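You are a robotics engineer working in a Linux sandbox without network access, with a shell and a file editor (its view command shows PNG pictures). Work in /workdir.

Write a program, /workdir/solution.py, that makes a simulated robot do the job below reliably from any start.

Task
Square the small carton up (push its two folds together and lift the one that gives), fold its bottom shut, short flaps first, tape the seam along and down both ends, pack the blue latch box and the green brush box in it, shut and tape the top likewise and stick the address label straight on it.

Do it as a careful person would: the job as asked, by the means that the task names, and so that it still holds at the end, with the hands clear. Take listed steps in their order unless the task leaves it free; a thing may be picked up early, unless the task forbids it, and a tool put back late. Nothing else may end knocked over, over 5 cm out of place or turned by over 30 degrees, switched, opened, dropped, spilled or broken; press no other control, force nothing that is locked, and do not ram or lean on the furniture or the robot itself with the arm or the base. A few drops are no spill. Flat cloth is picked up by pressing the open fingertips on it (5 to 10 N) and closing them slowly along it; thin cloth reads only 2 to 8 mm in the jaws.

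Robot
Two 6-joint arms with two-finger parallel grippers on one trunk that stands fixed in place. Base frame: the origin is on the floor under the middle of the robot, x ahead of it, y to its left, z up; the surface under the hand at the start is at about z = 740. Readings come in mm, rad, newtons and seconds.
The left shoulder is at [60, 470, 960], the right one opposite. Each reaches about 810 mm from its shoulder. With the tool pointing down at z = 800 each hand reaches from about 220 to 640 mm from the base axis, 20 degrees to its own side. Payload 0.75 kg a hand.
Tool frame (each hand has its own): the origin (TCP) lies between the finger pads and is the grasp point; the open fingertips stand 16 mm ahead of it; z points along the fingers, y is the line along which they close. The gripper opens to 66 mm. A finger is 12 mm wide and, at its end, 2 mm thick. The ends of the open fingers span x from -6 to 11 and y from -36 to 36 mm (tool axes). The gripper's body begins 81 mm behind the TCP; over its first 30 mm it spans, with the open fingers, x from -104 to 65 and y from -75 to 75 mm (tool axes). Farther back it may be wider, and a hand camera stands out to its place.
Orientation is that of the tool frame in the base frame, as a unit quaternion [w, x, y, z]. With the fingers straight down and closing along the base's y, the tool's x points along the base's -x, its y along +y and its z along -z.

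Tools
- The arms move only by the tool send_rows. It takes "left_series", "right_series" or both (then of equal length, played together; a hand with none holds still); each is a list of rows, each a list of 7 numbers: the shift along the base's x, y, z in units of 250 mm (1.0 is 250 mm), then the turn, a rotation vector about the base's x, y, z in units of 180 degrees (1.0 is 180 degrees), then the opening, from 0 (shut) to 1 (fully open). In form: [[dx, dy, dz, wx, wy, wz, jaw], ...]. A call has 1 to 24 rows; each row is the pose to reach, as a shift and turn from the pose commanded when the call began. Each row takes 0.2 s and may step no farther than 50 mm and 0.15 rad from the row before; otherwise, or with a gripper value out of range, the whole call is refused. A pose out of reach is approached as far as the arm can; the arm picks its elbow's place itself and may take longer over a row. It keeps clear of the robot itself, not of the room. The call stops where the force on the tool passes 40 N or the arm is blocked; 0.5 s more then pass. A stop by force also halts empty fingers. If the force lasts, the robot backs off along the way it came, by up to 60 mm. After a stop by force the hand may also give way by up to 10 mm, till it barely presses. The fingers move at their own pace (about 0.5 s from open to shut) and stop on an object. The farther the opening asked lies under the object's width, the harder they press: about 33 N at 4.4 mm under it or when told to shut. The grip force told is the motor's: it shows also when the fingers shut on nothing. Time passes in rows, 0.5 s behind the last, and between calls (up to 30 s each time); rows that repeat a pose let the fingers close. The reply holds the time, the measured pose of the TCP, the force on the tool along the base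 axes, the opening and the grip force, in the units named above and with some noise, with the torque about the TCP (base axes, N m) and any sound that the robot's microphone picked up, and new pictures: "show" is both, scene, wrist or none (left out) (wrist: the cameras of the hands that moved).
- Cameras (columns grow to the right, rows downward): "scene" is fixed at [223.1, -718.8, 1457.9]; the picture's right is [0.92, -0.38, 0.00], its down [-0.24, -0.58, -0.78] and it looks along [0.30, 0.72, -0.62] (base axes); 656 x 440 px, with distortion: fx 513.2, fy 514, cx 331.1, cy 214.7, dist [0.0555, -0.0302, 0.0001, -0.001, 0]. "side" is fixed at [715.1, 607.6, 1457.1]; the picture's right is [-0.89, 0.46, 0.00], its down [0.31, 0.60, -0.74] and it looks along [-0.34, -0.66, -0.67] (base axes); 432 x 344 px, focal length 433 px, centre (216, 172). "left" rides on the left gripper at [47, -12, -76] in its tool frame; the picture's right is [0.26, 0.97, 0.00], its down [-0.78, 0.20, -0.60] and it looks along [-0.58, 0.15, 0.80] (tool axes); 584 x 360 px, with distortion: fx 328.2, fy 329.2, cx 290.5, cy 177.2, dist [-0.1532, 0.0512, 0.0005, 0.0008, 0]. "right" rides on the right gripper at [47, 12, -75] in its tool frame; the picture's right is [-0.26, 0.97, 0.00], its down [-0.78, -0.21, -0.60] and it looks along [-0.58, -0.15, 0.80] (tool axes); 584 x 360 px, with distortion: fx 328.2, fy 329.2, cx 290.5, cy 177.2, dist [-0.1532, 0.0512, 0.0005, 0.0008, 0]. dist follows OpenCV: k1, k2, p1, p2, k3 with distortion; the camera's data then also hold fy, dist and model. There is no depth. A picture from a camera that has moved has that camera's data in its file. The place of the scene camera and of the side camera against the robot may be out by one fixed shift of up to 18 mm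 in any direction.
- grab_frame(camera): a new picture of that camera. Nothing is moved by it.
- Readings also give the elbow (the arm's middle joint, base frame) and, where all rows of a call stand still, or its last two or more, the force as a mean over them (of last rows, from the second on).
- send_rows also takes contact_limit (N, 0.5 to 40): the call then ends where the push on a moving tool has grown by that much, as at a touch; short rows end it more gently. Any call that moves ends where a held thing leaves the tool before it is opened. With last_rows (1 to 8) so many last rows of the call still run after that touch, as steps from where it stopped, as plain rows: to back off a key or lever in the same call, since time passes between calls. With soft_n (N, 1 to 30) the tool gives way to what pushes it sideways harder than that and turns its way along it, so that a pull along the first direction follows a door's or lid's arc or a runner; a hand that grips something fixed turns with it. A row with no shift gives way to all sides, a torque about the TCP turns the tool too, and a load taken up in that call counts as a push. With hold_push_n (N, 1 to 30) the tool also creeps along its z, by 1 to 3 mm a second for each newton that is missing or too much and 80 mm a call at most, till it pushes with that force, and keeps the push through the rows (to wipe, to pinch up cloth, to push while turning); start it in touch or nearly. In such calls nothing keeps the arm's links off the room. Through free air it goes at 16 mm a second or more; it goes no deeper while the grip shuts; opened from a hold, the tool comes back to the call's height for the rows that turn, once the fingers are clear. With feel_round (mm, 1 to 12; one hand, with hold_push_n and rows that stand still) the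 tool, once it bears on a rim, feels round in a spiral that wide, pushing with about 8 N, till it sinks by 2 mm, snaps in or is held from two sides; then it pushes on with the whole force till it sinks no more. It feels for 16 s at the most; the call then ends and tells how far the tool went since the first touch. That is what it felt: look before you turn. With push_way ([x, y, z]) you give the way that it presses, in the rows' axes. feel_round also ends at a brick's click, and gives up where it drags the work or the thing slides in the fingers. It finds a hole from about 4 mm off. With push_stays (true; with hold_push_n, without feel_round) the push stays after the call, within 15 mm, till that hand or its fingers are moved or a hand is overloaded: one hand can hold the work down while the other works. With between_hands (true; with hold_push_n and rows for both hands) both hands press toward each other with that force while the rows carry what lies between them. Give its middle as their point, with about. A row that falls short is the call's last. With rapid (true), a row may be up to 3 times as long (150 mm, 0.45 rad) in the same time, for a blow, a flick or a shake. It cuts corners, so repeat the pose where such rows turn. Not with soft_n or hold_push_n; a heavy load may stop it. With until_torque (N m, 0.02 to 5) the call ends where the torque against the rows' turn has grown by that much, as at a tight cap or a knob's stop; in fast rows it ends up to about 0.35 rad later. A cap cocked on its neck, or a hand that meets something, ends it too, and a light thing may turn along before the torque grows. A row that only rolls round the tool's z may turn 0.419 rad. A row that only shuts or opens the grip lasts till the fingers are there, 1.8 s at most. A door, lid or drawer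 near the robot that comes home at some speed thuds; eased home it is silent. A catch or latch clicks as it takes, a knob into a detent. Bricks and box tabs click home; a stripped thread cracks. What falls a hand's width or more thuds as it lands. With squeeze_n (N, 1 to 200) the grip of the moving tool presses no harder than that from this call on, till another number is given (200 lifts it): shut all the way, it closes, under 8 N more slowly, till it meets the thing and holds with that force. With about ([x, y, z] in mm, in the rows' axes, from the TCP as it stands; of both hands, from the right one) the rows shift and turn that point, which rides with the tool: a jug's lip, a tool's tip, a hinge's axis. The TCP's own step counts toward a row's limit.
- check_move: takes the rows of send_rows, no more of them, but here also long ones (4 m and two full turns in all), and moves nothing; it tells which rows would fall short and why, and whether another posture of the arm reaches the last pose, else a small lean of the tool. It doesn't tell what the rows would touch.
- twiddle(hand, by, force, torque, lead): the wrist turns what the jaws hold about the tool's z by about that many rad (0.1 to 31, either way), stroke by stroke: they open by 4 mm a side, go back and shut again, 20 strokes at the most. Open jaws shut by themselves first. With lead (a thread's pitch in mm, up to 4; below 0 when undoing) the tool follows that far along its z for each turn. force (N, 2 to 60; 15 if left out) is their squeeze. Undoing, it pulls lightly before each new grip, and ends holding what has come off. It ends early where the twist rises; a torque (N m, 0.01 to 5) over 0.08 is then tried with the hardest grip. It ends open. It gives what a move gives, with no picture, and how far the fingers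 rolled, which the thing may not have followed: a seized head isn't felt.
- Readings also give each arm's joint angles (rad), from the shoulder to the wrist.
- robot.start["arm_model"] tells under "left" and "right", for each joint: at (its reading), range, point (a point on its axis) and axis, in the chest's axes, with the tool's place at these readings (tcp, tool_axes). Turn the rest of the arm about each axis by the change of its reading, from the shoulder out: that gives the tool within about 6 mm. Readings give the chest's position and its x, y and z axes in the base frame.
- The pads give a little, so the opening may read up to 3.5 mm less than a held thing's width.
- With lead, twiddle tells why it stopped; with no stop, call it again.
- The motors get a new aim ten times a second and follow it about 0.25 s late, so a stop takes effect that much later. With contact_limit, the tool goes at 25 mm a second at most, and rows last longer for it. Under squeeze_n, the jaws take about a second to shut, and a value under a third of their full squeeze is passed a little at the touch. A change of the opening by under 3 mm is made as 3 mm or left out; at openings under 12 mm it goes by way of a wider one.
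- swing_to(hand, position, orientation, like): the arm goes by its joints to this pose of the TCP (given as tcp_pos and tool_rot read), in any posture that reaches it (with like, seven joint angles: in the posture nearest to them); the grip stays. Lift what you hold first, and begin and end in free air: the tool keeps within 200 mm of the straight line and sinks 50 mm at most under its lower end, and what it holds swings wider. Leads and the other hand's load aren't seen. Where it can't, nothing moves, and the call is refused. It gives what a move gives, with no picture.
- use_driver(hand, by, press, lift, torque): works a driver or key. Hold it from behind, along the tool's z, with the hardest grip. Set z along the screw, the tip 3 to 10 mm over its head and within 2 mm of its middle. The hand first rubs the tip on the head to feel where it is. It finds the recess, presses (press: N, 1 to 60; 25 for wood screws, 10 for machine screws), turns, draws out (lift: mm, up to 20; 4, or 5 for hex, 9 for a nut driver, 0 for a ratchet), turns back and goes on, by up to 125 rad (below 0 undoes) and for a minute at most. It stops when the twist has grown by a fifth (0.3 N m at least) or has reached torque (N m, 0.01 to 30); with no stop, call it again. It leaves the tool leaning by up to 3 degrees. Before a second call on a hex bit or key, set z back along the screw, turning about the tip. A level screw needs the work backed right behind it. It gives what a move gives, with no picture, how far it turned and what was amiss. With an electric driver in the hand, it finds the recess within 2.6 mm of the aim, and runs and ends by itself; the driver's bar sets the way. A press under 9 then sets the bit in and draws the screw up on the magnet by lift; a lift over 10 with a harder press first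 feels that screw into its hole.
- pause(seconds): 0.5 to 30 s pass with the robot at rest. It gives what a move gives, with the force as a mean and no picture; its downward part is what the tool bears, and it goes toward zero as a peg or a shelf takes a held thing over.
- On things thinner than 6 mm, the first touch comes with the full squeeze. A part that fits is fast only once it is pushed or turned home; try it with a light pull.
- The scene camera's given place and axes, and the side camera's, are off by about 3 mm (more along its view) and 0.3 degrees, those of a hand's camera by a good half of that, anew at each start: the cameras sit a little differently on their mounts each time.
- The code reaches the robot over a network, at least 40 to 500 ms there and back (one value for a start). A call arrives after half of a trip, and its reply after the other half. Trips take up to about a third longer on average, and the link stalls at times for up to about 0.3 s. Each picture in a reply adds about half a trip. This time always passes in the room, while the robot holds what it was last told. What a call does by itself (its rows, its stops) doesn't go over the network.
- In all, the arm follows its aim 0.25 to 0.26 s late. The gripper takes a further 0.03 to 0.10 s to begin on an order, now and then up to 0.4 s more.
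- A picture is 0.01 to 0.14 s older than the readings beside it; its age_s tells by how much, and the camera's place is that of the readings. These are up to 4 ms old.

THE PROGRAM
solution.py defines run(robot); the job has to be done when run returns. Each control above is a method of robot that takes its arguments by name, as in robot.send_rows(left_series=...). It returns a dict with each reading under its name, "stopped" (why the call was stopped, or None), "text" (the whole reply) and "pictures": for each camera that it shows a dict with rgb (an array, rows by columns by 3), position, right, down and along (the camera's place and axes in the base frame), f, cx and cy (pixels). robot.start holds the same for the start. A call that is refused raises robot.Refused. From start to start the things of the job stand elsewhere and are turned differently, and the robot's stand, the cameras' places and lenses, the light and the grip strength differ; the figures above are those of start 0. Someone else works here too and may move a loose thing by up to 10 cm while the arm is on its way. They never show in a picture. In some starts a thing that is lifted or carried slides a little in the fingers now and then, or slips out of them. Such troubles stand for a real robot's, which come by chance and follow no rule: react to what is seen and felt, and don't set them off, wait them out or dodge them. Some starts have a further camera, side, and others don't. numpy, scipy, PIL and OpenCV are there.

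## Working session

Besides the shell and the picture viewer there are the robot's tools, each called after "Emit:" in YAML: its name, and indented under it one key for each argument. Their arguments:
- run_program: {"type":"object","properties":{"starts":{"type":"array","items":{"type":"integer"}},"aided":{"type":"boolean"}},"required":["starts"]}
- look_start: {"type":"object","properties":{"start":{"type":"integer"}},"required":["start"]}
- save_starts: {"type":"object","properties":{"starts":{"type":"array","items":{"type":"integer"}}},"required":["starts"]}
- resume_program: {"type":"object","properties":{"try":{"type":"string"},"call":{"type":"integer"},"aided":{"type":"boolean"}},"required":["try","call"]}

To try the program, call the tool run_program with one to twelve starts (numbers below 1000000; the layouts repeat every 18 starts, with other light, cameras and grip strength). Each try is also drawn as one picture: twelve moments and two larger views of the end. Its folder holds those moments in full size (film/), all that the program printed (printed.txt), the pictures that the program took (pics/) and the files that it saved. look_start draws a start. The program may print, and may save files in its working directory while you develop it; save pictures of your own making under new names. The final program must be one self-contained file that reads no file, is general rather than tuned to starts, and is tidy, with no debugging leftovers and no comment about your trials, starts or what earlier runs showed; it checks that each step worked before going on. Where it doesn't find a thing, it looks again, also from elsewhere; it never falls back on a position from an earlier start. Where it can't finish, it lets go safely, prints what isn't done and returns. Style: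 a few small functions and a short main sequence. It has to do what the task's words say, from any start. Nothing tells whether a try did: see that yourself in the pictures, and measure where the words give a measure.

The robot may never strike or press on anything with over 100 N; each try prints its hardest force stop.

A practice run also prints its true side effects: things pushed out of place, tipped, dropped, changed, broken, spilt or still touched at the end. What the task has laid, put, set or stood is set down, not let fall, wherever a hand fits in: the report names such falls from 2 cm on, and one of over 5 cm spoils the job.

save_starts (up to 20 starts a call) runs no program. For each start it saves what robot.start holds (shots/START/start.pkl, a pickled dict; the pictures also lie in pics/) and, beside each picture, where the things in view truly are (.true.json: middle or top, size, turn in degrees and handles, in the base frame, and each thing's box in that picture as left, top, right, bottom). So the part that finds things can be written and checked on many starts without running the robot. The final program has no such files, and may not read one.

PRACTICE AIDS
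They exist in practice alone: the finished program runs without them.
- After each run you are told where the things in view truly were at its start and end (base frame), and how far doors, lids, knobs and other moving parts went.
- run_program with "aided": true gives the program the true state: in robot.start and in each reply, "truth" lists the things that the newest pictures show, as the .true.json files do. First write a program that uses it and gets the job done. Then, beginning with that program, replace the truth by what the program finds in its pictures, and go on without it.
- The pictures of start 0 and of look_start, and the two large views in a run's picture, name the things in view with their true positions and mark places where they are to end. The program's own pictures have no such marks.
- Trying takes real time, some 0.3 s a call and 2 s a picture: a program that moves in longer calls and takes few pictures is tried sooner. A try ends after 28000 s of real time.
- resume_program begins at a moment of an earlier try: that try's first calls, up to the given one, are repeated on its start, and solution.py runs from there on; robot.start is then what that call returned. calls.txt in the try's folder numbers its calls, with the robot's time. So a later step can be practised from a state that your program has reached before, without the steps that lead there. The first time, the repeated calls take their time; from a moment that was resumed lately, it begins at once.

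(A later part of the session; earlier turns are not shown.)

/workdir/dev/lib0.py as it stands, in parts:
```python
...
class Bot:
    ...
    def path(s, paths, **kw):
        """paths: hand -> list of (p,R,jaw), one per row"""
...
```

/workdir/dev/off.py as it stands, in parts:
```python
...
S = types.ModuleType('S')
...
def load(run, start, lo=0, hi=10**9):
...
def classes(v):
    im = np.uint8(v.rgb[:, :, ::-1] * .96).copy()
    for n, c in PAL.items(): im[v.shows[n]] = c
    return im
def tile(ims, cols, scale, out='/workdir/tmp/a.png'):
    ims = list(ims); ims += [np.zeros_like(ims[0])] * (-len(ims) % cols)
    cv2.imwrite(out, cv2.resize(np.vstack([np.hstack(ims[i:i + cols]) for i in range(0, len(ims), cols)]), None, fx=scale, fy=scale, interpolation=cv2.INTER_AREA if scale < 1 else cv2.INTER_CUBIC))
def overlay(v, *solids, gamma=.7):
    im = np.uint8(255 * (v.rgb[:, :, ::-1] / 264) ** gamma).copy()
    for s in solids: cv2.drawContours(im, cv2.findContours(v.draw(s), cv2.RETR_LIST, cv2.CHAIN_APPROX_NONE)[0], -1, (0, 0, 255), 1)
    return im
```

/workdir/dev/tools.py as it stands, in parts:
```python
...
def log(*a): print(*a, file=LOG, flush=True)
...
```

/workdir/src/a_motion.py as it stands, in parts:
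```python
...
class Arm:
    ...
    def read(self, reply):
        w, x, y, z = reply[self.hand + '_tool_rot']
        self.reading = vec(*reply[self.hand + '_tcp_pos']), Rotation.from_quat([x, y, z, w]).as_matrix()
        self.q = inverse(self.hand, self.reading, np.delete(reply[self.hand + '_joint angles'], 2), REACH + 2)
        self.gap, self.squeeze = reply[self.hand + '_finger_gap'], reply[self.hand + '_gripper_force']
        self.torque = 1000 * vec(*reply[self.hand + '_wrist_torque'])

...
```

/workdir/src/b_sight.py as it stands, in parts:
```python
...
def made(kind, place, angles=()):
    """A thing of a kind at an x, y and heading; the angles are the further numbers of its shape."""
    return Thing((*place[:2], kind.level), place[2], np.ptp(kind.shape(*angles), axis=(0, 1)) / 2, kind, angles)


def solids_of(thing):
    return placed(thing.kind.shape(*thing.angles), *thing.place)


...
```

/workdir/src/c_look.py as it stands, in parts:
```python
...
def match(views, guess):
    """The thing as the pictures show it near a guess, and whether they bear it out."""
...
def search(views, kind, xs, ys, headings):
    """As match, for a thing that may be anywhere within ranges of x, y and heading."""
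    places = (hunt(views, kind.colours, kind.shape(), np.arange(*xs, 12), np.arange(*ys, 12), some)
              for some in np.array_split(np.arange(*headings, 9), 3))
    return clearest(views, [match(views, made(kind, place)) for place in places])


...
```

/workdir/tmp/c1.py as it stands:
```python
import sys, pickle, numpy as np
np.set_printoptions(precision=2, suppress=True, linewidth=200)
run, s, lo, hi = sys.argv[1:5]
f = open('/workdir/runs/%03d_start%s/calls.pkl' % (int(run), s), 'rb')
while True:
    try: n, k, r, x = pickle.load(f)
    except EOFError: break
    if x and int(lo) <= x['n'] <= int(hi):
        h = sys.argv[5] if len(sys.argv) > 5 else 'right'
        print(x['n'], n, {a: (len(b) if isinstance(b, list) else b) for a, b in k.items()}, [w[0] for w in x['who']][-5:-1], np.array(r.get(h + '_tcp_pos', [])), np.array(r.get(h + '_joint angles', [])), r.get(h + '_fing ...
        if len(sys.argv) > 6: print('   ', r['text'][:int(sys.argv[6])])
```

```bash
cd /workdir && cat dev/lg.sh; W=170 bash dev/lg.sh 58 84 0 16 | head -120; ls runs/058_start84 runs/058_start84/film
```

```text
# lg.sh run start from_mark to_mark [regex]
awk -v a="$3" -v b="$4" 'BEGIN{on=(a==0)} /^== mark/{on=($3>=a && $3<b)} on' /workdir/runs/$(printf %03d $1)_start$2/log.txt | grep -v " t \(look\|calibration_views\|sweep\|survey\|let_go\)" | grep -E "${5:-.}" | sed 's/ t\[[^]]*\]//; s/ b\[0 [0?] [0?] [0?]\]//; s/ z-1$//; s/ z\[-\?0\.[01][0-9]\?, \(1.0\|0.99\), -\?0.0\]//; s/, / /g; s/'"'"'//g' | cut -c1-${W:-170}
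   SEE leaflet guess (856 -196 -114) -> [ 762.6 -154.9  -90. ]  True 0.77 3822 (true [766.0 -141.0 873.0] -88.0 0)
   SEE leaflet guess (748 -124 -87) -> [ 762.4 -154.9  -89.9]  True 0.77 3857 (true [766.0 -141.0 873.0] -88.0 0)
   SEE leaflet guess (760 -112 -78) -> [ 762.4 -154.8  -89.9]  True 0.77 3829 (true [766.0 -141.0 873.0] -88.0 0)
   SEE label guess (554 36 -24) -> [538.7  27.6   0.2]  True 0.80 1204 (true [544.0 39.0 815.0] -84.0 0)
   SEE label guess (542 24 3) -> [540.3  28.1   5.7]  True 0.86 2051 (true [544.0 39.0 815.0] -84.0 0)
   SEE label guess (542 36 57) -> [538.4  35.6  52.4]  False 0.44 343 (true [544.0 39.0 815.0] -84.0 0)
   SEE tape gun guess (528 -628 -13) -> [ 550.1 -587.9    9.2]  True 0.99 2520 (true [415.0 -555.0 769.0] 10.0 0)
   SEE tape gun guess (552 -580 14) -> [ 550.8 -586.3    9.9]  True 0.99 2667 (true [415.0 -555.0 769.0] 10.0 0)
   SEE tape gun guess (540 -484 59) -> [ 549.4 -502.9   50.5]  True 0.83 1393 (true [415.0 -555.0 769.0] 10.0 0)
   SEE blue box guess (308 38 0) -> [303.6  37.  -18. ]  True 0.95 2849 (true [308.0 44.0 760.0] 72.0 0)
   SEE blue box guess (308 38 117) -> [308.3  40.  128. ]  False 0.63 546 (true [308.0 44.0 760.0] 72.0 0)
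   SEE blue box guess (308 38 162) -> [303.6  37.  161.8]  True 0.95 2849 (true [308.0 44.0 760.0] 72.0 0)
   SEE green box guess (344 182 9) -> [349.8 185.7  -2.2]  True 0.92 1421 (true [350.0 192.0 756.0] -92.0 0)
   SEE green box guess (356 194 117) -> [352.3 189.5 136.9]  False 0.45 322 (true [350.0 192.0 756.0] -92.0 0)
   SEE green box guess (344 182 171) -> [349.9 185.8 177.3]  True 0.92 1421 (true [350.0 192.0 756.0] -92.0 0)
cal [ 0.9  0.4 -0.8  0.4 -0.2 -2.8] [ 0.1  0.1  0.4 -2.3  2.   2.7] 192 360
== mark 1 call 61 make room
#63 219s t approach:823 L(373 185 826) e(-1 0 -2) F(-1 1 0) g66 w2 C(417 -164 742) h-89
   SEE green box guess (350 186 -2) -> [349.3 186.   -2.6]  True 0.97 217 (true [350.0 192.0 756.0] -92.0 0)
#67 224s m take_box:1258 L(348 186 790) e(-1 0 -3) F(-1 1 0) g66 w2 C(417 -164 742) h-89
#70 229s m take_box:1260 L(349 186 758) e(0 0 0) F(-2 2 -1) g66 w2 C(417 -164 742) h-89
#71 231s g take_box:1261 L(349 186 758) e(0 0 0) F(-3 1 -1) g43 w2 C(417 -164 742) h-89
#72 233s m take_box:1264 L(349 185 818) e(0 -1 0) F(-2 0 -2) g43 w2 C(417 -164 742) h-89
#73 238s t set_box:1274 L(351 246 826) e(-1 1 -2) F(0 0 -2) g43 w2 C(417 -164 742) h-89
#74 240s m set_box:1275 L(352 246 799) e(0 1 -1) F(3 -2 -3) g43 w2 C(417 -164 742) h-89
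#75 241s m set_box:1277 L(352 246 769) e(0 1 -1) F(0 1 -1) g43 w2 C(417 -164 742) h-89
#76 243s m set_box:1278 L(351 246 758) e(0 1 1) F(-2 2 3) g43 w2 C(417 -164 742) h-89
#77 245s g set_box:1280 L(352 245 758) e(0 0 1) F(-1 1 2) g50 w2 C(417 -164 742) h-89
#78 248s m set_box:1281 L(353 244 782) e(1 -1 -1) F(1 -1 -1) g50 w2 C(417 -164 742) h-89
#79 249s m set_box:1282 L(352 244 827) e(0 -1 -1) F(2 -2 -1) g50 w2 C(417 -164 742) h-89
#80 253s t approach:823 L(328 29 827) e(1 -1 0) F(0 1 0) g64 w2 C(417 -164 742) h-89
   SEE blue box guess (304 37 -18) -> [304.1  38.3 -18.3]  True 0.97 217 (true [308.0 44.0 760.0] 72.0 0)
#82 255s m take_box:1258 L(304 37 789) e(0 -1 -4) F(3 -3 -1) g64 w2 C(417 -164 742) h-89
#85 260s m take_box:1260 L(304 39 757) e(0 1 -1) F(-3 3 -1) g64 w2 C(417 -164 742) h-89
#86 262s g take_box:1261 L(304 39 758) e(0 1 0) F(-4 5 0) g48 w2 C(417 -164 742) h-89
#87 264s m take_box:1264 L(304 40 815) e(0 2 -3) F(-1 2 -3) g48 w2 C(417 -164 742) h-89
#88 272s t set_box:1274 L(456 187 822) e(-1 2 -6) F(-2 2 -3) g48 w2 b[? 0 0 0] C(417 -164 742) h-89
#89 273s m set_box:1275 L(456 185 797) e(-1 0 -3) F(1 -1 -2) g48 w2 b[? 0 0 0] C(417 -164 742) h-89
#93 279s m set_box:1277 L(458 185 771) e(1 0 1) F(-2 0 -2) g48 w2 b[? 0 0 0] C(417 -164 742) h-89
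#94 282s m set_box:1278 L(457 185 759) e(0 0 2) F(-5 3 -1) g48 w2 b[? 0 0 0] C(417 -164 742) h-89
#95 283s g set_box:1280 L(458 185 759) e(1 0 2) F(0 0 -2) g55 w2 b[? 0 0 0] C(417 -164 742) h-89
#96 285s m set_box:1281 L(458 185 784) e(1 0 1) F(2 -1 -1) g55 w2 b[? 0 0 0] C(417 -164 742) h-89
#97 287s m set_box:1282 L(458 185 830) e(1 0 2) F(5 -3 1) g55 w2 b[? 0 0 0] C(417 -164 742) h-89
#99 294s t make_room:1297 L(309 370 999) e(-1 0 -1) F(2 -1 1) g64 w2 C(417 -164 742) h-89
plan [ 370. -105.  137.] [330. -25. 137.]
== mark 2 call 101 square the carton up
   SEE carton guess (410 -172 -89) -> [ 409.8 -171.3  -89.3] [3.] True 0.99 1127 w2 C(417 -164 742) h-89
#106 312s t drag:1361 R(408 -246 791) e(-3 0 -3) F(-3 -1 -1) g66 w2 C(417 -164 742) h-89
#107 314s m drag:1362 R(407 -248 751) e(-4 -2 -2) F(-7 -3 17) g66 w2 C(418 -164 742) h-89
#108 319s m drag:1363 R(367 -148 751) e(-1 -7 -1) F(-6 -9 8) g66 w2 C(391 -86 742) h-111
#109 321s m drag:1364 R(369 -141 788) e(0 0 -4) F(1 2 -2) g66 w2 C(391 -86 742) h-111
   SEE carton guess (362 -75 -82) -> [ 374.9  -87.8 -105.4] [11.] False 0.89 294 w2 C(391 -86 742) h-111
   SEE carton guess (382 -95 -112) -> [ 384.   -93.5 -111.9] [2.7] True 0.99 1554 w2 C(391 -86 742) h-111
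   SEE carton guess (372 -85 -109) -> [ 384.3  -92.9 -111.8] [3.4] True 0.99 1575 w2 C(391 -86 742) h-111
   SEE carton guess (362 -95 -116) -> [ 353.5  -85.4 -111.9] [52.8] False 0.80 602 w2 C(391 -86 742) h-111
   SEE carton guess (362 -155 -112) -> [ 361.2 -156.5 -118. ] [88.9] False 0.63 56 w2 C(391 -86 742) h-111
   SEE carton guess (332 -215 -120) -> [ 331.4 -231.7 -112.7] [134.7] False 0.74 336 w2 C(391 -86 742) h-111
#114 341s t drag:1361 R(356 -163 789) e(-1 -1 -4) F(-2 -2 -1) g66 w2 C(391 -86 742) h-111
#115 343s m drag:1362 R(352 -168 751) e(-4 -5 -2) F(-11 -10 15) g66 w2 C(391 -86 742) h-111
#116 346s m drag:1363 R(369 -170 751) e(-7 0 -1) F(-12 -6 18) g64 w2 C(392 -86 742) h-111
#117 348s m drag:1364 R(376 -171 787) e(-1 -1 -6) F(4 4 -2) g66 w2 C(392 -86 742) h-111
   SEE carton guess (360 -93 -84) -> [ 381.4  -89.6 -108.2] [7.8] True 0.94 511 w2 C(392 -86 742) h-111
#122 363s t drag:1361 R(358 -161 792) e(0 0 -2) F(-1 -2 -2) g66 w2 C(392 -86 742) h-111
#123 366s m drag:1362 R(353 -165 751) e(-5 -4 -2) F(-8 -8 14) g66 w2 C(392 -86 742) h-111
#124 369s m drag:1363 R(362 -172 751) e(-5 -1 -1) F(-10 -6 9) g65 w2 C(393 -87 742) h-111
#125 371s m drag:1364 R(367 -170 788) e(0 1 -4) F(2 3 -1) g66 w2 C(393 -87 742) h-111
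   SEE carton guess (357 -90 -87) -> [ 386.1  -94.2 -111.3] [3.9] True 0.99 1134 w2 C(393 -87 742) h-111
#130 389s t drag:1361 R(357 -165 790) e(-2 -1 -3) F(-2 -2 -1) g66 w2 C(393 -87 742) h-111
#131 392s m drag:1362 R(355 -167 751) e(-3 -3 -2) F(-8 -6 16) g66 w2 C(393 -87 742) h-111
#132 395s m drag:1363 R(370 -172 751) e(-9 0 -2) F(-9 -4 20) g64 w2 C(394 -88 742) h-111
#133 397s m drag:1364 R(379 -171 789) e(0 1 -4) F(3 3 -1) g66 w2 C(394 -88 742) h-111
   SEE carton guess (362 -94 -83) -> [ 386.4  -92.5 -109.9] [5.6] True 0.97 994 w2 C(394 -88 742) h-111
#138 412s t drag:1361 R(360 -162 790) e(-1 0 -3) F(-2 -2 -1) g66 w2 C(394 -88 742) h-111
#139 415s m drag:1362 R(357 -167 751) e(-4 -4 -2) F(-8 -4 16) g66 w2 C(394 -88 742) h-111
#140 418s m drag:1363 R(379 -144 751) e(2 -9 -2) F(-4 -9 18) g66 w2 C(395 -87 742) h-111
#141 420s m drag:1364 R(378 -135 789) e(0 0 -4) F(1 2 -2) g66 w2 C(395 -87 742) h-111
   SEE carton guess (362 -69 -82) -> [ 391.4  -93.5 -111.5] [7.] True 0.95 882 w2 C(395 -87 742) h-111
#146 435s t drag:1361 R(363 -164 789) e(0 -1 -4) F(1 1 -1) g66 w2 C(395 -87 742) h-111
#147 438s m drag:1362 R(360 -167 751) e(-4 -4 -2) F(-9 -8 14) g66 w2 C(395 -87 742) h-111
#148 441s m drag:1363 R(376 -171 751) e(-7 0 -1) F(-11 -6 18) g64 w2 C(396 -87 742) h-111
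#149 443s m drag:1364 R(383 -172 789) e(-1 0 -3) F(-2 -1 -2) g66 w2 C(396 -88 742) h-111
FAILED square the carton up : the carton does not slide to where the hands can square it up
#151 445s g let_go:1884 L(309 370 1000) e(-1 0 0) F(0 0 0) g64 w2 C(396 -88 742) h-111
#152 447s m let_go:1885 L(302 374 1088) e(-1 1 -2) F(0 0 0) g64 w2 C(396 -88 742) h-111
#154 451s g let_go:1884 R(383 -172 790) e(-1 0 -2) F(0 0 -1) g66 w2 C(396 -88 742) h-111
#155 454s m let_go:1885 R(384 -171 881) e(0 0 -2) F(3 2 0) g66 w2 C(396 -88 742) h-111
   SEE carton guess (367 -94 -84) -> [ 390.3  -93.6 -109.6] [7.8] False 0.92 420 w2 C(396 -88 742) h-111
   SEE carton guess (387 -94 -114) -> [ 389.5  -94.  -112.2] [3.3] True 0.99 903 w2 C(396 -88 742) h-111
   SEE carton guess (377 -74 -117) -> [ 390.2  -87.5 -113.2] [10.2] True 0.96 700 w2 C(396 -88 742) h-111
   SEE carton guess (357 -104 -114) -> [ 351.1  -99.5 -111.7] [60.] False 0.62 420 w2 C(396 -88 742) h-111
   SEE carton guess (337 -164 -117) -> [ 322.1 -158.2 -111.6] [90.7] False 0.56 273 w2 C(396 -88 742) h-111
   SEE carton guess (307 -224 -117) -> [ 301.5 -218.6 -111.7] [113.9] False 0.59 511 w2 C(396 -88 742) h-111
#161 475s t drag:1361 R(361 -164 791) e(-1 -1 -3) F(-3 -4 -1) g66 w2 C(396 -88 742) h-111
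#162 477s m drag:1362 R(357 -167 751) e(-4 -4 -2) F(-6 -6 17) g66 w2 C(396 -88 742) h-111
#163 480s m drag:1363 R(374 -171 751) e(-7 1 -1) F(-7 -1 16) g64 w2 C(397 -88 742) h-111
#164 482s m drag:1364 R(381 -170 789) e(0 2 -3) F(2 2 -2) g66 w2 C(397 -88 742) h-111
   SEE carton guess (366 -94 -84) -> [ 389.3  -93.4 -110. ] [6.7] True 0.96 833 w2 C(397 -88 742) h-111
#169 498s t drag:1361 R(362 -164 790) e(-1 0 -3) F(-1 -1 -1) g66 w2 C(397 -88 742) h-111
#170 501s m drag:1362 R(359 -167 751) e(-4 -3 -2) F(-6 -5 16) g66 w2 C(397 -88 742) h-111
#171 504s m drag:1363 R(382 -145 751) e(1 -9 -2) F(-3 -8 17) g65 w2 C(398 -88 742) h-112
#172 506s m drag:1364 R(381 -137 789) e(1 -1 -3) F(4 4 -1) g66 w2 C(398 -88 742) h-112
   SEE carton guess (365 -69 -82) -> [ 394.4  -92.4 -110.6] [10.] True 0.93 553 w2 C(398 -88 742) h-112
#177 523s t raise_fold:1385 L(439 26 816) e(1 0 -4) F(1 -1 -1) g0 R(312 -317 846) e(0 0 -3) F(2 0 0) g66 w2 C(398 -88 742) h-112
#178 525s m raise_fold:1386 L(438 26 752) e(0 2 -3) F(-2 2 0) g0 R(312 -315 783) e(-2 1 -3) F(-3 -1 -2) g66 w2 C(398 -88 742) h-112
#182 532s m raise_fold:1399 L(439 23 742) e(1 -1 2) F(0 2 -1) g0 R(310 -317 768) e(-3 -1 -2) F(-1 -1 -1) g66 w2 C(398 -88 742) h-112
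#183 534s m raise_fold:1400 L(432 10 742) e(-1 -2 2) F(1 1 2) g0 R(320 -302 771) e(3 3 1) F(2 1 0) g66 w2 C(398 -88 742) h-112
#184 536s m raise_fold:1403 L(431 8 743) e(-2 -4 2) F(4 0 1) g0 R(325 -284 824) e(1 4 1) F(4 1 -1) g66 w2 C(398 -88 742) h-112
#185 539s m raise_fold:1403 L(431 8 742) e(-3 -5 2) F(2 0 1) g0 R(335 -263 855) e(3 2 1) F(2 2 0) g66 w2 C(398 -88 742) h-112
#186 541s m raise_fold:1403 L(431 8 742) e(-3 -5 2) F(3 1 1) g0 R(344 -235 880) e(1 2 2) F(0 0 0) g66 w2 C(398 -88 742) h-112
#187 543s m raise_fold:1403 L(431 8 742) e(-3 -5 2) F(2 1 2) g0 R(357 -202 894) e(1 1 1) F(-2 -2 -2) g66 w2 C(398 -88 742) h-111
#188 546s m raise_fold:1403 L(431 8 742) e(-3 -4 2) F(2 1 2) g0 R(370 -163 899) e(1 3 1) F(1 2 0) g66 w2 C(398 -88 742) h-111
#189 548s m bend_walls:1413 R(366 -172 879) e(-3 -5 -16) F(-1 -1 -2) g66 w2 C(398 -88 742) h-111
#190 549s m bend_walls:1414 L(442 40 778) e(-2 -1 -2) F(0 -2 -2) g0 w2 C(398 -88 742) h-111
#191 554s t bend_walls:1416 L(311 370 1000) e(1 0 0) F(1 -1 0) g66 w2 C(398 -88 742) h-111
#192 557s m bend_walls:1417 R(394 -103 863) e(-2 -7 -15) F(2 2 0) g66 w2 C(398 -88 742) h-111
#193 560s m bend_walls:1418 R(395 -100 859) e(-2 -7 -17) F(2 3 0) g66 w2 C(398 -88 742) h-111
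#194 562s m bend_walls:1420 R(399 -93 842) e(0 -5 -13) F(3 3 0) g66 w2 C(398 -88 742) h-111
#195 564s m keep_level:1373 R(398 -92 855) e(-1 -5 -13) F(2 1 -1) g66 w2 C(398 -88 742) h-111
#197 575s m bend_walls:1423 R(380 -147 916) e(1 -4 -2) F(-3 -3 -3) g66 w2 C(398 -88 742) h-111
#198 577s m bend_walls:1424 R(380 -146 962) e(1 -3 -2) F(6 4 2) g66 w2 C(398 -88 742) h-111
runs/058_start84:
calls.pkl
calls.txt
film
film.png
log.txt
mark_1.pkl
mark_2.pkl
pics
printed.txt
solution.py

runs/058_start84/film:
00_0s.png
01_44s.png
02_73s.png
03_116s.png
04_171s.png
05_272s.png
06_329s.png
07_443s.png
08_589s.png
09_740s.png
10_822s.png
11_912s.png
```

```bash
cd /workdir && cat > tmp/dr.py <<'EOF'
import re,glob,sys
for run in sys.argv[1:]:
  for f in sorted(glob.glob(f'runs/{run}_start*/log.txt')):
    L=open(f).read().split('\n'); out=[]
    idx=[i for i,l in enumerate(L) if ' drag:' in l]
    for k in range(0,len(idx)-3,4):
        a,b_=L[idx[k]],L[idx[k+3]]
        g=lambda l:[float(v) for v in re.search(r'C\(([-\d]+),? ([-\d]+),? [-\d]+\) h([-\d]+)',l.replace(',','')).groups()]
        try:
            A,B=g(a),g(b_)
        except Exception as e: continue
        pre=[l for l in L[:idx[k]] if 'SEE carton' in l and 'True' in l][-1]
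        post=next(l for l in L[idx[k+3]:] if 'SEE carton' in l)
        P=[float(v) for v in re.search(r'-> \[([^\]]*)\]',pre).group(1).split()]
        G=[float(v) for v in re.search(r'guess \(([^)]*)\)',post).group(1).replace(',','').split()]
        out.append(f"[h{A[2]:.0f} want({G[0]-P[0]:.0f},{G[1]-P[1]:.0f},{G[2]-P[2]:.0f}) got({B[0]-A[0]:.0f},{B[1]-A[1]:.0f},{B[2]-A[2]:.0f})]")
    s=int(f.split('start')[1].split('/')[0])
    print(run,s,'L%d'%(s%18),' '.join(out[:7]))
EOF
python3 tmp/dr.py 055 056 057 058
```

```text
055 55 L1 [h-119 want(-36,-24,14) got(-11,-28,-1)] [h-120 want(-0,-12,14) got(17,-10,7)] [h-113 want(-24,0,7) got(-21,-1,3)] [h-111 want(-24,-48,14) got(-24,-52,12)]
055 56 L2 [h-90 want(-84,48,7) got(-78,51,5)]
055 57 L3 [h-72 want(-0,36,-14) got(0,39,-10)]
055 60 L6 [h-64 want(0,0,-21) got(-23,-5,-9)] [h-73 want(12,-0,-14) got(0,-5,-8)] [h-81 want(12,-0,-7) got(11,1,-2)]
055 61 L7 [h-85 want(-0,24,-7) got(1,32,-5)] [h-90 want(12,-12,0) got(19,-14,1)]
055 63 L9 [h-91 want(-132,0,6) got(-130,3,6)]
055 64 L10 [h-102 want(-132,12,14) got(-106,14,1)] [h-101 want(-36,0,14) got(-20,3,3)] [h-98 want(-12,-0,14) got(11,6,6)]
055 68 L14 [h-63 want(-24,-0,-21) got(-34,-2,-9)] [h-72 want(-0,0,-14) got(-11,-2,-7)] [h-79 want(0,0,-7) got(-8,0,-3)]
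056 72 L0 
056 73 L1 [h-119 want(0,-36,14) got(10,-35,10)] [h-109 want(-12,-12,7) got(-6,-15,3)] [h-106 want(0,0,7) got(14,5,5)]
056 74 L2 [h-90 want(-84,36,7) got(-72,39,3)] [h-87 want(-0,24,7) got(8,31,6)]
056 75 L3 [h-72 want(-0,36,-14) got(-1,40,-10)]
056 76 L4 
056 77 L5 
056 78 L6 
056 79 L7 [h-85 want(-0,12,0) got(4,19,0)]
056 80 L8 [h-80 want(-24,-24,-0) got(-18,-25,-3)]
056 81 L9 [h-91 want(-132,-0,7) got(-136,3,7)]
057 72 L0 
057 73 L1 
057 74 L2 
057 75 L3 
057 76 L4 
057 77 L5 
057 78 L6 [h-64 want(0,-0,-21) got(-23,-6,-9)] [h-73 want(12,-0,-14) got(-7,-5,-4)] [h-77 want(12,0,-7) got(11,0,-2)] [h-79 want(12,-0,-7) got(11,0,-2)]
057 79 L7 
057 80 L8 [h-80 want(-24,-24,-0) got(-19,-24,-3)]
057 81 L9 [h-91 want(-132,0,7) got(-121,3,2)]
057 82 L10 [h-102 want(-132,12,14) got(-98,10,-3)] [h-105 want(-48,-0,14) got(-24,2,-1)] [h-106 want(-24,0,14) got(-4,0,1)] [h-105 want(-12,0,14) got(11,2,5)] [h-100 want(-24,0,14) got(-11,0,3)] [h-97 want(-12,0,7) got(-3,-1,-1)] [h-98 want(-12,0,7) got(-4,0,1)]
057 83 L11 
058 73 L1 [h-119 want(-0,-36,14) got(17,-38,7)] [h-112 want(-24,0,7) got(-20,0,3)] [h-109 want(-12,0,7) got(-2,-2,0)]
058 75 L3 [h-72 want(0,36,-14) got(-2,40,-10)]
058 76 L4 
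058 79 L7 [h-85 want(0,12,0) got(6,19,0)]Traceback (most recent call last):
  File "/workdir/tmp/dr.py", line 13, in <module>
    post=next(l for l in L[idx[k+3]:] if 'SEE carton' in l)
StopIteration
```

```bash
cd /workdir && W=190 bash dev/lg.sh 58 85 0 16 | grep -v "SEE \(leaflet\|tape gun\)" | head -110
```

```text
   SEE label guess (554 216 -33) -> [548.1 214.5  -4.6]  True 0.84 1995 (true [550.0 220.0 815.0] -90.0 0)
   SEE label guess (554 216 -6) -> [548.6 214.5  -0.5]  True 0.91 2366 (true [550.0 220.0 815.0] -90.0 0)
   SEE label guess (554 216 30) -> [547.7 213.1   2.1]  True 0.85 2037 (true [550.0 220.0 815.0] -90.0 0)
   SEE blue box guess (560 98 9) -> [560.6  96.1  12.6]  True 0.92 2534 (true [562.0 100.0 760.0] -76.0 0)
   SEE blue box guess (560 98 63) -> [559.6  97.2  40.7]  False 0.64 672 (true [562.0 100.0 760.0] -76.0 0)
   SEE blue box guess (560 98 171) -> [560.5  96.1 192.5]  True 0.91 2576 (true [562.0 100.0 760.0] -76.0 0)
   SEE green box guess (320 242 0) -> [321.5 244.7 -15.8]  True 0.87 1337 (true [321.0 248.0 756.0] -106.0 0)
   SEE green box guess (320 242 117) -> [323.7 243.1 140.2]  False 0.64 455 (true [321.0 248.0 756.0] -106.0 0)
   SEE green box guess (320 242 171) -> [321.4 244.8 163.9]  True 0.87 1337 (true [321.0 248.0 756.0] -106.0 0)
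cal [ 1.7  0.3  0.1 -3.1 -1.6  1. ] [ 0.3 -0.2  0.9 -1.9  0.5 -0.9] 244 460
== mark 1 call 61 make room
#62 212s t approach:823 L(538 91 819) e(0 0 -4) F(-2 2 -1) g66 w2 C(445 -55 742) h-90
   SEE blue box guess (560 96 192) -> [556.2  95.2 192.7]  True 0.94 203 (true [562.0 100.0 760.0] -76.0 0)
#67 224s m take_box:1258 L(557 96 791) e(0 1 -2) F(7 -7 -1) g66 w2 C(445 -55 742) h-90
#70 229s m take_box:1260 L(555 96 754) e(-1 1 -4) F(-6 6 -1) g66 w2 C(445 -55 742) h-90
#71 231s g take_box:1261 L(555 96 755) e(-1 0 -3) F(-3 4 0) g48 w2 C(445 -55 742) h-90
  #72 STOP row 7 (left hand): the held thing left the tool; the commanded pose is now the 
FAILED make room : the blue box has slipped out of the left hand
#74 235s g let_go:1884 L(557 95 815) e(0 0 0) F(4 -3 1) g12 w2 C(445 -55 742) h-90
#75 238s m let_go:1885 L(541 91 900) e(1 0 -1) F(7 -6 1) g12 w2 C(445 -55 742) h-90
#77 245s g let_go:1884 R(305 -376 995) e(-1 0 -1) F(0 0 0) g66 w2 C(445 -55 742) h-90
#78 248s m let_go:1885 R(299 -377 1082) e(-2 1 -3) F(-1 0 -2) g66 w2 b[? 0 ? 0] C(445 -55 742) h-90
   SEE blue box guess (556 95 373) -> [554.1  94.9 377.3]  True 0.94 280 (true [555.0 100.0 760.0] -72.0 0)
#84 270s t approach:823 L(575 102 841) e(0 0 -2) F(-1 0 0) g66 w2 C(445 -55 742) h-90
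   SEE blue box guess (554 95 377) -> [554.4  96.2 377.7]  True 0.93 238 (true [555.0 100.0 760.0] -72.0 0)
#89 282s m take_box:1258 L(555 96 798) e(1 -1 5) F(3 -1 1) g66 w2 C(445 -55 742) h-90
#91 289s m take_box:1260 L(562 89 791) e(7 -7 33) F(-2 0 18) g65 w2 C(445 -55 742) h-90
#92 291s g take_box:1261 L(558 88 778) e(3 -7 20) F(2 -4 10) g0 w2 C(445 -55 742) h-90
FAILED make room : the blue box is not in the fingers
#94 293s g let_go:1884 L(561 91 781) e(6 -5 23) F(-6 6 9) g12 w2 C(445 -55 742) h-90
#95 296s m let_go:1885 L(539 90 845) e(0 -1 1) F(0 0 0) g12 w2 C(445 -55 742) h-90
#98 305s g let_go:1884 R(308 -369 998) e(-2 1 -2) F(0 0 -1) g66 w2 C(445 -55 742) h-90
#99 308s m let_go:1885 R(302 -372 1088) e(-2 0 -2) F(1 0 1) g66 w2 b[? 0 ? 0] C(445 -55 742) h-90
   SEE blue box guess (554 96 378) -> [568.  106.7 375.6]  True 0.94 280 (true [569.0 111.0 760.0] -74.0 0)
#105 327s t approach:823 L(550 102 811) e(-1 0 -4) F(0 0 -1) g64 w2 C(445 -55 742) h-90
   SEE blue box guess (568 107 376) -> [560.5 104.8 376.6]  True 0.91 154 (true [569.0 111.0 760.0] -74.0 0)
   SEE blue box guess (568 107 376) -> [560.5 104.8 376.6]  True 0.91 154 (true [569.0 111.0 760.0] -74.0 0)
#108 331s m approach:832 L(551 103 874) e(0 1 -2) F(1 -2 0) g64 w2 C(445 -55 742) h-90
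   SEE blue box guess (561 105 377) -> [567.9 106.4 375.5]  True 0.93 280 (true [569.0 111.0 760.0] -74.0 0)
#113 346s t approach:823 L(550 102 812) e(-1 0 -3) F(-5 4 -1) g64 w2 C(445 -55 742) h-90
   SEE blue box guess (568 106 376) -> [560.  104.7 376.8]  False 0.90 126 (true [569.0 111.0 760.0] -74.0 0)
   SEE blue box guess (568 106 376) -> [560.  104.7 376.8]  False 0.90 126 (true [569.0 111.0 760.0] -74.0 0)
   SEE blue box guess (598 116 376) -> [589.9 113.8 375. ]  False 0.68 70 (true [569.0 111.0 760.0] -74.0 0)
#117 352s m approach:832 L(551 103 875) e(0 1 0) F(3 -4 -1) g64 w2 C(445 -55 742) h-90
   SEE blue box guess (568 106 376) -> [568.2 106.7 375.3]  True 0.93 280 (true [569.0 111.0 760.0] -74.0 0)
#122 368s t approach:823 L(549 103 811) e(-2 1 -4) F(-4 4 -2) g64 w2 C(445 -55 742) h-90
   SEE blue box guess (568 107 375) -> [560.9 105.  376.3]  True 0.91 154 (true [569.0 111.0 760.0] -74.0 0)
   SEE blue box guess (568 107 375) -> [560.9 105.  376.3]  True 0.91 154 (true [569.0 111.0 760.0] -74.0 0)
#126 374s m approach:832 L(552 102 876) e(1 0 1) F(0 0 0) g64 w2 C(445 -55 742) h-90
   SEE blue box guess (561 105 376) -> [568.  106.2 375.6]  True 0.93 280 (true [569.0 111.0 760.0] -74.0 0)
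#131 389s t approach:823 L(550 103 811) e(-1 1 -4) F(-2 3 -1) g64 w2 C(445 -55 742) h-90
   SEE blue box guess (568 106 376) -> [560.7 105.  376.6]  True 0.92 147 (true [569.0 111.0 760.0] -74.0 0)
   SEE blue box guess (568 106 376) -> [560.7 105.  376.6]  True 0.92 147 (true [569.0 111.0 760.0] -74.0 0)
#134 393s m approach:832 L(551 102 873) e(0 0 -2) F(1 -1 0) g64 w2 C(445 -55 742) h-90
   SEE blue box guess (561 105 377) -> [568.  106.4 375.4]  True 0.93 280 (true [569.0 111.0 760.0] -74.0 0)
FAILED make room : the blue box does not stay where it is seen
#139 403s g let_go:1884 L(563 106 897) e(2 1 0) F(2 -1 0) g64 w2 C(445 -55 742) h-90
#140 405s m let_go:1885 L(555 123 983) e(1 1 2) F(3 -1 1) g64 w2 C(445 -55 742) h-90
#143 414s g let_go:1884 R(308 -369 998) e(-2 1 -2) F(-1 1 0) g66 w2 C(445 -55 742) h-90
#144 416s m let_go:1885 R(302 -372 1085) e(-1 1 -4) F(0 0 -2) g66 w2 b[? 0 ? 0] C(445 -55 742) h-90
   SEE blue box guess (568 106 375) -> [568.  106.2 375.4]  True 0.92 280 (true [569.0 111.0 760.0] -74.0 0)
#150 435s t approach:823 L(550 102 813) e(0 1 -2) F(-5 6 0) g64 w2 C(445 -55 742) h-90
   SEE blue box guess (568 106 375) -> [560.3 104.7 376.9]  True 0.90 133 (true [569.0 111.0 760.0] -74.0 0)
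   SEE blue box guess (568 106 375) -> [560.3 104.7 376.9]  True 0.90 133 (true [569.0 111.0 760.0] -74.0 0)
#153 440s m approach:832 L(551 101 875) e(0 0 0) F(0 1 0) g64 w2 C(445 -55 742) h-90
   SEE blue box guess (560 105 377) -> [568.2 106.3 375.5]  True 0.94 280 (true [569.0 111.0 760.0] -74.0 0)
#158 454s t approach:823 L(550 102 811) e(-1 1 -4) F(-2 3 -2) g64 w2 C(445 -55 742) h-90
   SEE blue box guess (568 106 375) -> [560.1 104.9 377. ]  True 0.91 140 (true [569.0 111.0 760.0] -74.0 0)
   SEE blue box guess (568 106 375) -> [560.1 104.9 377. ]  True 0.91 140 (true [569.0 111.0 760.0] -74.0 0)
#161 458s m approach:832 L(552 102 874) e(1 1 -1) F(-1 -2 -1) g64 w2 C(445 -55 742) h-90
   SEE blue box guess (560 105 377) -> [568.2 106.5 375.4]  True 0.93 280 (true [569.0 111.0 760.0] -74.0 0)
#166 474s t approach:823 L(552 102 813) e(1 0 -2) F(2 -2 -1) g64 w2 C(445 -55 742) h-90
   SEE blue box guess (568 107 375) -> [560.2 104.6 376.6]  True 0.90 154 (true [569.0 111.0 760.0] -74.0 0)
   SEE blue box guess (568 107 375) -> [560.2 104.6 376.6]  True 0.90 154 (true [569.0 111.0 760.0] -74.0 0)
#169 478s m approach:832 L(552 102 872) e(1 0 -3) F(0 0 -2) g64 w2 C(445 -55 742) h-90
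   SEE blue box guess (560 105 377) -> [568.5 106.4 375.4]  True 0.93 280 (true [569.0 111.0 760.0] -74.0 0)
#174 493s t approach:823 L(551 103 813) e(0 1 -3) F(-2 2 0) g64 w2 C(445 -55 742) h-90
   SEE blue box guess (568 106 375) -> [560.4 105.  376.7]  True 0.91 140 (true [569.0 111.0 760.0] -74.0 0)
   SEE blue box guess (568 106 375) -> [560.4 105.  376.7]  True 0.91 140 (true [569.0 111.0 760.0] -74.0 0)
#178 499s m approach:832 L(553 102 875) e(1 0 0) F(-5 6 -2) g64 w2 C(445 -55 742) h-90
   SEE blue box guess (560 105 377) -> [568.1 106.5 375.5]  True 0.94 280 (true [569.0 111.0 760.0] -74.0 0)
FAILED make room : the blue box does not stay where it is seen
#183 508s g let_go:1884 L(562 104 898) e(1 -1 2) F(4 -2 0) g64 w2 C(445 -55 742) h-90
#184 511s m let_go:1885 L(554 123 981) e(1 0 0) F(0 0 -1) g64 w2 C(445 -55 742) h-90
#187 520s g let_go:1884 R(309 -370 999) e(-1 0 -1) F(0 0 0) g66 w2 C(445 -55 742) h-90
#188 522s m let_go:1885 R(302 -372 1087) e(-2 0 -2) F(1 -1 1) g66 w2 b[? 0 ? 0] C(445 -55 742) h-90
```

```bash
cd /workdir && python3 tmp/c1.py 58 85 61 72 left; python3 tmp/c1.py 58 85 84 92 left;  python3 tmp/c1.py 58 85 104 108 left; ls runs/058_start85/pics | sed -n 25,45p | tr '\n' ' '; cat dev/off.py
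```

```text
61 pause {'seconds': 0.5} ['run', 'wait'] [ 307.1  370.9 1015. ] [ 0.37 -0.41  0.    2.14  0.02  1.24 -0.07] 65.9 0.0 None
62 send_rows {'left_series': 17} ['g', 'travel', 'play', 'send'] [532.9 101.9 832.6] [ 0.76  0.89  0.    0.96 -0.35  1.12  1.14] 65.9 0.0 None
63 send_rows {'left_series': 4} ['approach', 'trim', 'play', 'send'] [533.6 100.5 834.8] [ 0.76  0.89  0.    0.95 -0.34  1.12  1.14] 65.9 0.0 None
64 send_rows {'left_series': 4} ['approach', 'trim', 'play', 'send'] [532.7 101.1 834.8] [ 0.76  0.88  0.    0.97 -0.34  1.11  1.14] 65.9 0.0 None
65 grab_frame {'camera': 'left'} ['make_room', 'take_box', 'approach', 'snap'] [] [] None None None
66 send_rows {'left_series': 15} ['g', 'move', 'play', 'send'] [542.8 105.7 816.6] [ 0.74  0.94  0.    0.92 -0.34  1.11 -0.62] 65.9 0.1 None
67 send_rows {'left_series': 15} ['g', 'move', 'play', 'send'] [551.6 106.9 804.7] [ 0.73  0.98  0.    0.87 -0.34  1.11 -2.02] 65.9 0.1 None
68 send_rows {'left_series': 4} ['take_box', 'trim', 'play', 'send'] [549.7 107.1 805.8] [ 0.73  0.98  0.    0.88 -0.34  1.11 -2.02] 65.9 0.0 None
69 send_rows {'left_series': 4} ['take_box', 'trim', 'play', 'send'] [551.2 106.2 806.4] [ 0.73  0.98  0.    0.88 -0.34  1.1  -2.02] 65.9 0.0 None
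70 send_rows {'left_series': 6} ['g', 'move', 'play', 'send'] [550.3 107.3 768.1] [ 0.74  1.04  0.    0.89 -0.36  1.05 -1.98] 65.9 0.0 None
71 send_rows {'left_series': 4} ['make_room', 'take_box', 'g', 'grip'] [550.4 106.6 768.8] [ 0.74  1.04  0.    0.88 -0.35  1.05 -1.99] 48.2 32.2 None
72 send_rows {'left_series': 7} ['g', 'move', 'play', 'send'] [551.3 105.5 828.6] [ 0.73  0.95  0.    0.86 -0.33  1.15 -2.04] 0.0 25.4 stopped in row 7 (left hand): the held thing left the tool; the commanded pose is now the measured one
84 send_rows {'left_series': 21} ['g', 'travel', 'play', 'send'] [569.8 111.  854.3] [ 0.71  1.02  0.    0.64 -0.33  1.31 -2.05] 65.9 0.0 None
85 send_rows {'left_series': 4} ['approach', 'trim', 'play', 'send'] [569.7 111.4 854.6] [ 0.71  1.02  0.    0.64 -0.33  1.31 -2.05] 65.9 0.0 None
86 send_rows {'left_series': 4} ['approach', 'trim', 'play', 'send'] [570.7 110.4 855. ] [ 0.71  1.01  0.    0.64 -0.32  1.3  -2.05] 65.9 0.1 None
87 grab_frame {'camera': 'left'} ['make_room', 'take_box', 'approach', 'snap'] [] [] None None None
88 send_rows {'left_series': 15} ['g', 'move', 'play', 'send'] [558.4 107.9 830.3] [ 0.73  0.99  0.    0.79 -0.34  1.2  -3.06] 65.9 0.1 None
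89 send_rows {'left_series': 15} ['g', 'move', 'play', 'send'] [550.1 105.9 811.6] [ 0.74  0.98  0.    0.85 -0.36  1.14 -3.06] 65.9 0.0 None
90 send_rows {'left_series': 4} ['take_box', 'trim', 'play', 'send'] [549.7 106.2 806.9] [ 0.74  0.99  0.    0.86 -0.36  1.14 -3.06] 65.9 0.1 None
91 send_rows {'left_series': 24} ['g', 'move', 'play', 'send'] [556.7 100.4 804.2] [ 0.75  1.    0.    0.86 -0.38  1.09 -3.06] 65.2 0.0 None
92 send_rows {'left_series': 4} ['make_room', 'take_box', 'g', 'grip'] [552.8  99.6 791.4] [ 0.75  1.01  0.    0.87 -0.38  1.07 -3.05] 0.0 25.2 None
104 send_rows {'left_series': 14} ['g', 'travel', 'play', 'send'] [538.5 128.9 855.8] [ 0.71  0.76  0.    1.12 -0.31  1.02  1.77] 64.4 0.1 None
105 send_rows {'left_series': 13} ['g', 'travel', 'play', 'send'] [542.7 116.4 820.2] [ 0.84  0.87  0.    1.17 -0.85  0.97  1.62] 64.4 0.0 None
106 send_rows {'left_series': 4} ['approach', 'trim', 'play', 'send'] [543.5 116.4 823.4] [ 0.84  0.87  0.    1.17 -0.85  0.97  1.62] 64.4 0.0 None
107 grab_frame {'camera': 'left'} ['make_room', 'take_box', 'approach', 'snap'] [] [] None None None
108 send_rows {'left_series': 6} ['g', 'move', 'play', 'send'] [542.7 116.2 881.7] [ 0.84  0.78  0.    1.15 -0.79  1.05  1.51] 64.4 0.0 None
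036_left.json 036_left.png 042_left.json 042_left.png 046_left.json 046_left.png 050_left.json 050_left.png 055_right.json 055_right.png 058_right.json 058_right.png 060_right.json 060_right.png 064_right.json 064_right.png 070_right.json 070_right.png 072_right.json 072_right.png 076_right.json """offline loading of views"""
import sys, glob, pickle, json, types, time
import numpy as np, cv2
S = types.ModuleType('S')
for f in sorted(glob.glob('/workdir/src/[a-d]_*.py')): exec(compile(open(f).read(), f, 'exec'), S.__dict__)
np.set_printoptions(precision=1, suppress=True, linewidth=200)
def calls(d):
    f = open(d + '/calls.pkl', 'rb'); out = []
    try:
        while 1: out.append(pickle.load(f))
    except EOFError: return out
def load(run, start, lo=0, hi=10**9):
    d = '/workdir/runs/%03d_start%d' % (run, start) if isinstance(run, int) else run; C = calls(d)
    st = pickle.load(open('/workdir/shots/%d/start.pkl' % start, 'rb')) if 'left' not in C[0][2].get('pictures', {}) else C[0][2]
    arms = {h: S.Arm(h, st) for h in S.HANDS}; views = []; truth = {}
    marks = sorted(glob.glob(d + '/mark_*.pkl')) or sorted(glob.glob('/workdir/runs/*_start%d/mark_1.pkl' % start))
    if marks:
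        for h in S.HANDS: arms[h].lens = pickle.load(open(marks[-1], 'rb'))['arms'][h]['lens']
    files = {h: [f for f in sorted(glob.glob(d + '/pics/*_%s.png' % h))] for h in S.HANDS}
    pos = {f: json.load(open(f[:-4] + '.json'))['position'] for h in files for f in files[h]}
    for i, (n, k, r, x) in enumerate(C):
        truth.update({t['name']: t for t in r.get('truth', [])})
        if 'left_tcp_pos' in r:
            for a in arms.values(): a.read(r)
        if n == 'grab_frame' and k['camera'] in S.HANDS:
            h = k['camera']; p = dict(r['pictures'][h]); f = [f for f in files[h] if np.allclose(pos[f], p['position'], atol=.11)][0]; files[h].remove(f)
            num = x['n'] if x else i
            if not lo <= num <= hi: continue
            if x: arms[h].offset, arms[h].askew = x['cal'][h]
            p['rgb'] = cv2.imread(f)[:, :, ::-1]; v = S.View(arms[h], p); v.who, v.file, v.picture, v.n, v.truth = x and [w[0] for w in x['who']], f, p, num, dict(truth); views.append(v)
    return arms, views, truth
PAL = dict(table=(150, 110, 70), grey=(70, 70, 70), tan=(110, 160, 200), blue=(255, 0, 0), green=(0, 200, 0), yellow=(0, 255, 255), orange=(0, 120, 255), white=(255, 255, 255))
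def classes(v):
    im = np.uint8(v.rgb[:, :, ::-1] * .96).copy()
    for n, c in PAL.items(): im[v.shows[n]] = c
    return im
def tile(ims, cols, scale, out='/workdir/tmp/a.png'):
    ims = list(ims); ims += [np.zeros_like(ims[0])] * (-len(ims) % cols)
    cv2.imwrite(out, cv2.resize(np.vstack([np.hstack(ims[i:i + cols]) for i in range(0, len(ims), cols)]), None, fx=scale, fy=scale, interpolation=cv2.INTER_AREA if scale < 1 else cv2.INTER_CUBIC))
def overlay(v, *solids, gamma=.7):
    im = np.uint8(255 * (v.rgb[:, :, ::-1] / 264) ** gamma).copy()
    for s in solids: cv2.drawContours(im, cv2.findContours(v.draw(s), cv2.RETR_LIST, cv2.CHAIN_APPROX_NONE)[0], -1, (0, 0, 255), 1)
    return im
```

View /workdir/runs/058_start85/film.png

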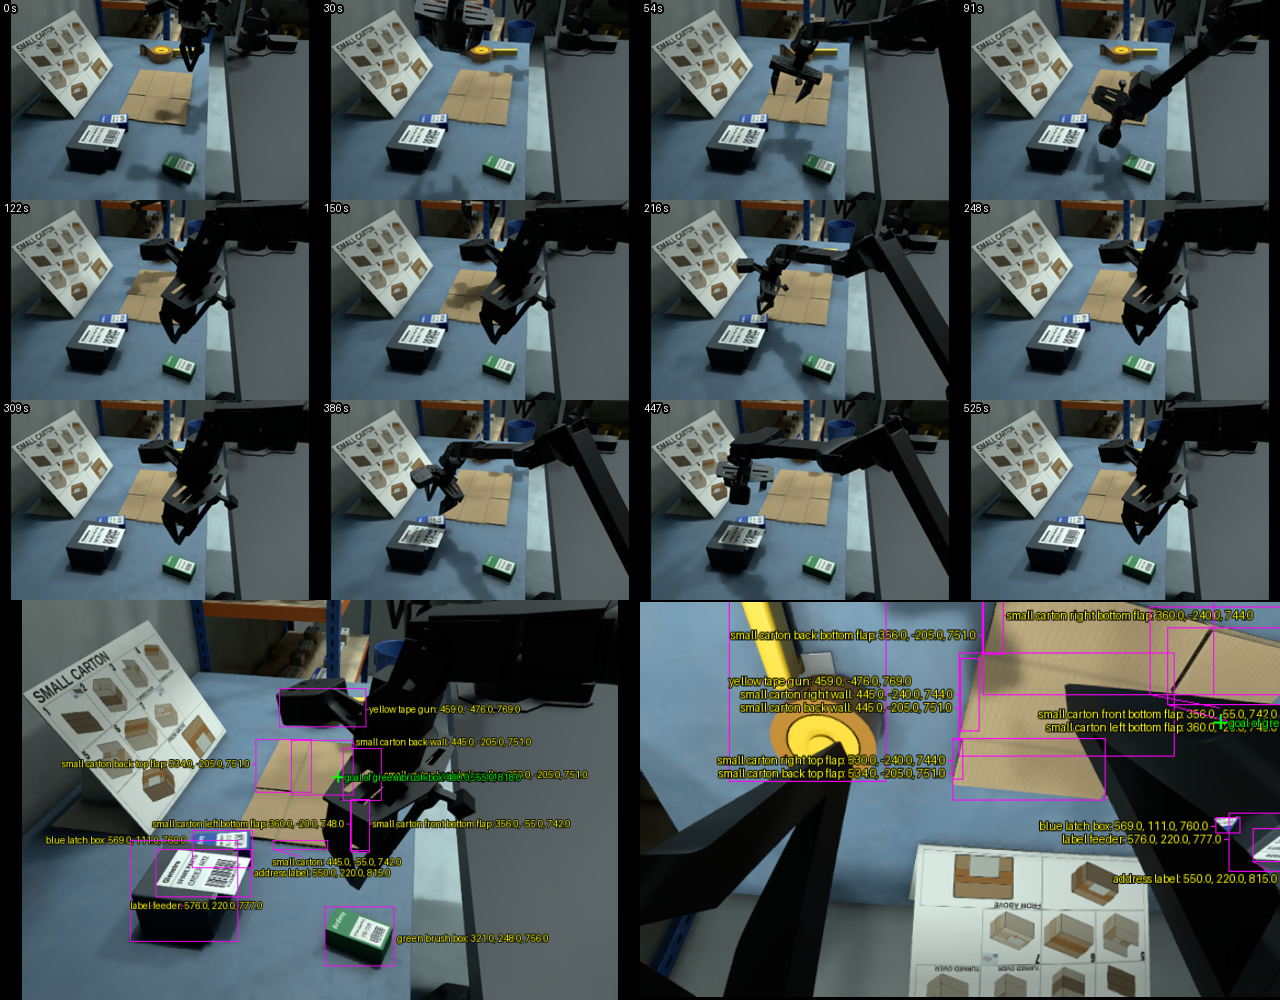

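```bash
cd /workdir && cat > tmp/v1.py <<'EOF'
import sys; sys.path.insert(0,'dev')
from off import *
arms,views,truth=load(58,85,62,112)
ims=[]
for v in views:
    t=v.truth['blue latch box'] if 'blue latch box' in v.truth else None
    print(v.n,v.who, t and t.get('middle'))
    g=S.made(S.BLUE,(568,106.7,375.6) if v.n>95 else (556,95,192))
    th,seen=S.match([v],g)
    print('  ',th.place,seen)
    ims+= [overlay(v,S.solids_of(g)),classes(v)]
tile(ims[-6:],2,0.8)
EOF
python3 tmp/v1.py
```

```text
65 ['run', 'make_room', 'take_box', 'approach', 'snap', 'f'] None
   [556.2  95.3 192.9] True
82 ['run', 'make_room', 'take_box', 'locate', 'look', 'snap', 'f'] None
   [554.2  94.9 197.3] True
87 ['run', 'make_room', 'take_box', 'approach', 'snap', 'f'] None
   [554.4  96.3 197.6] True
103 ['run', 'make_room', 'take_box', 'locate', 'look', 'snap', 'f'] None
   [568.  106.6 375.6] True
107 ['run', 'make_room', 'take_box', 'approach', 'snap', 'f'] None
   [560.7 104.8 376.2] True
111 ['run', 'make_room', 'take_box', 'approach', 'locate', 'look', 'snap', 'f'] None
   [567.9 106.3 375.6] True
```

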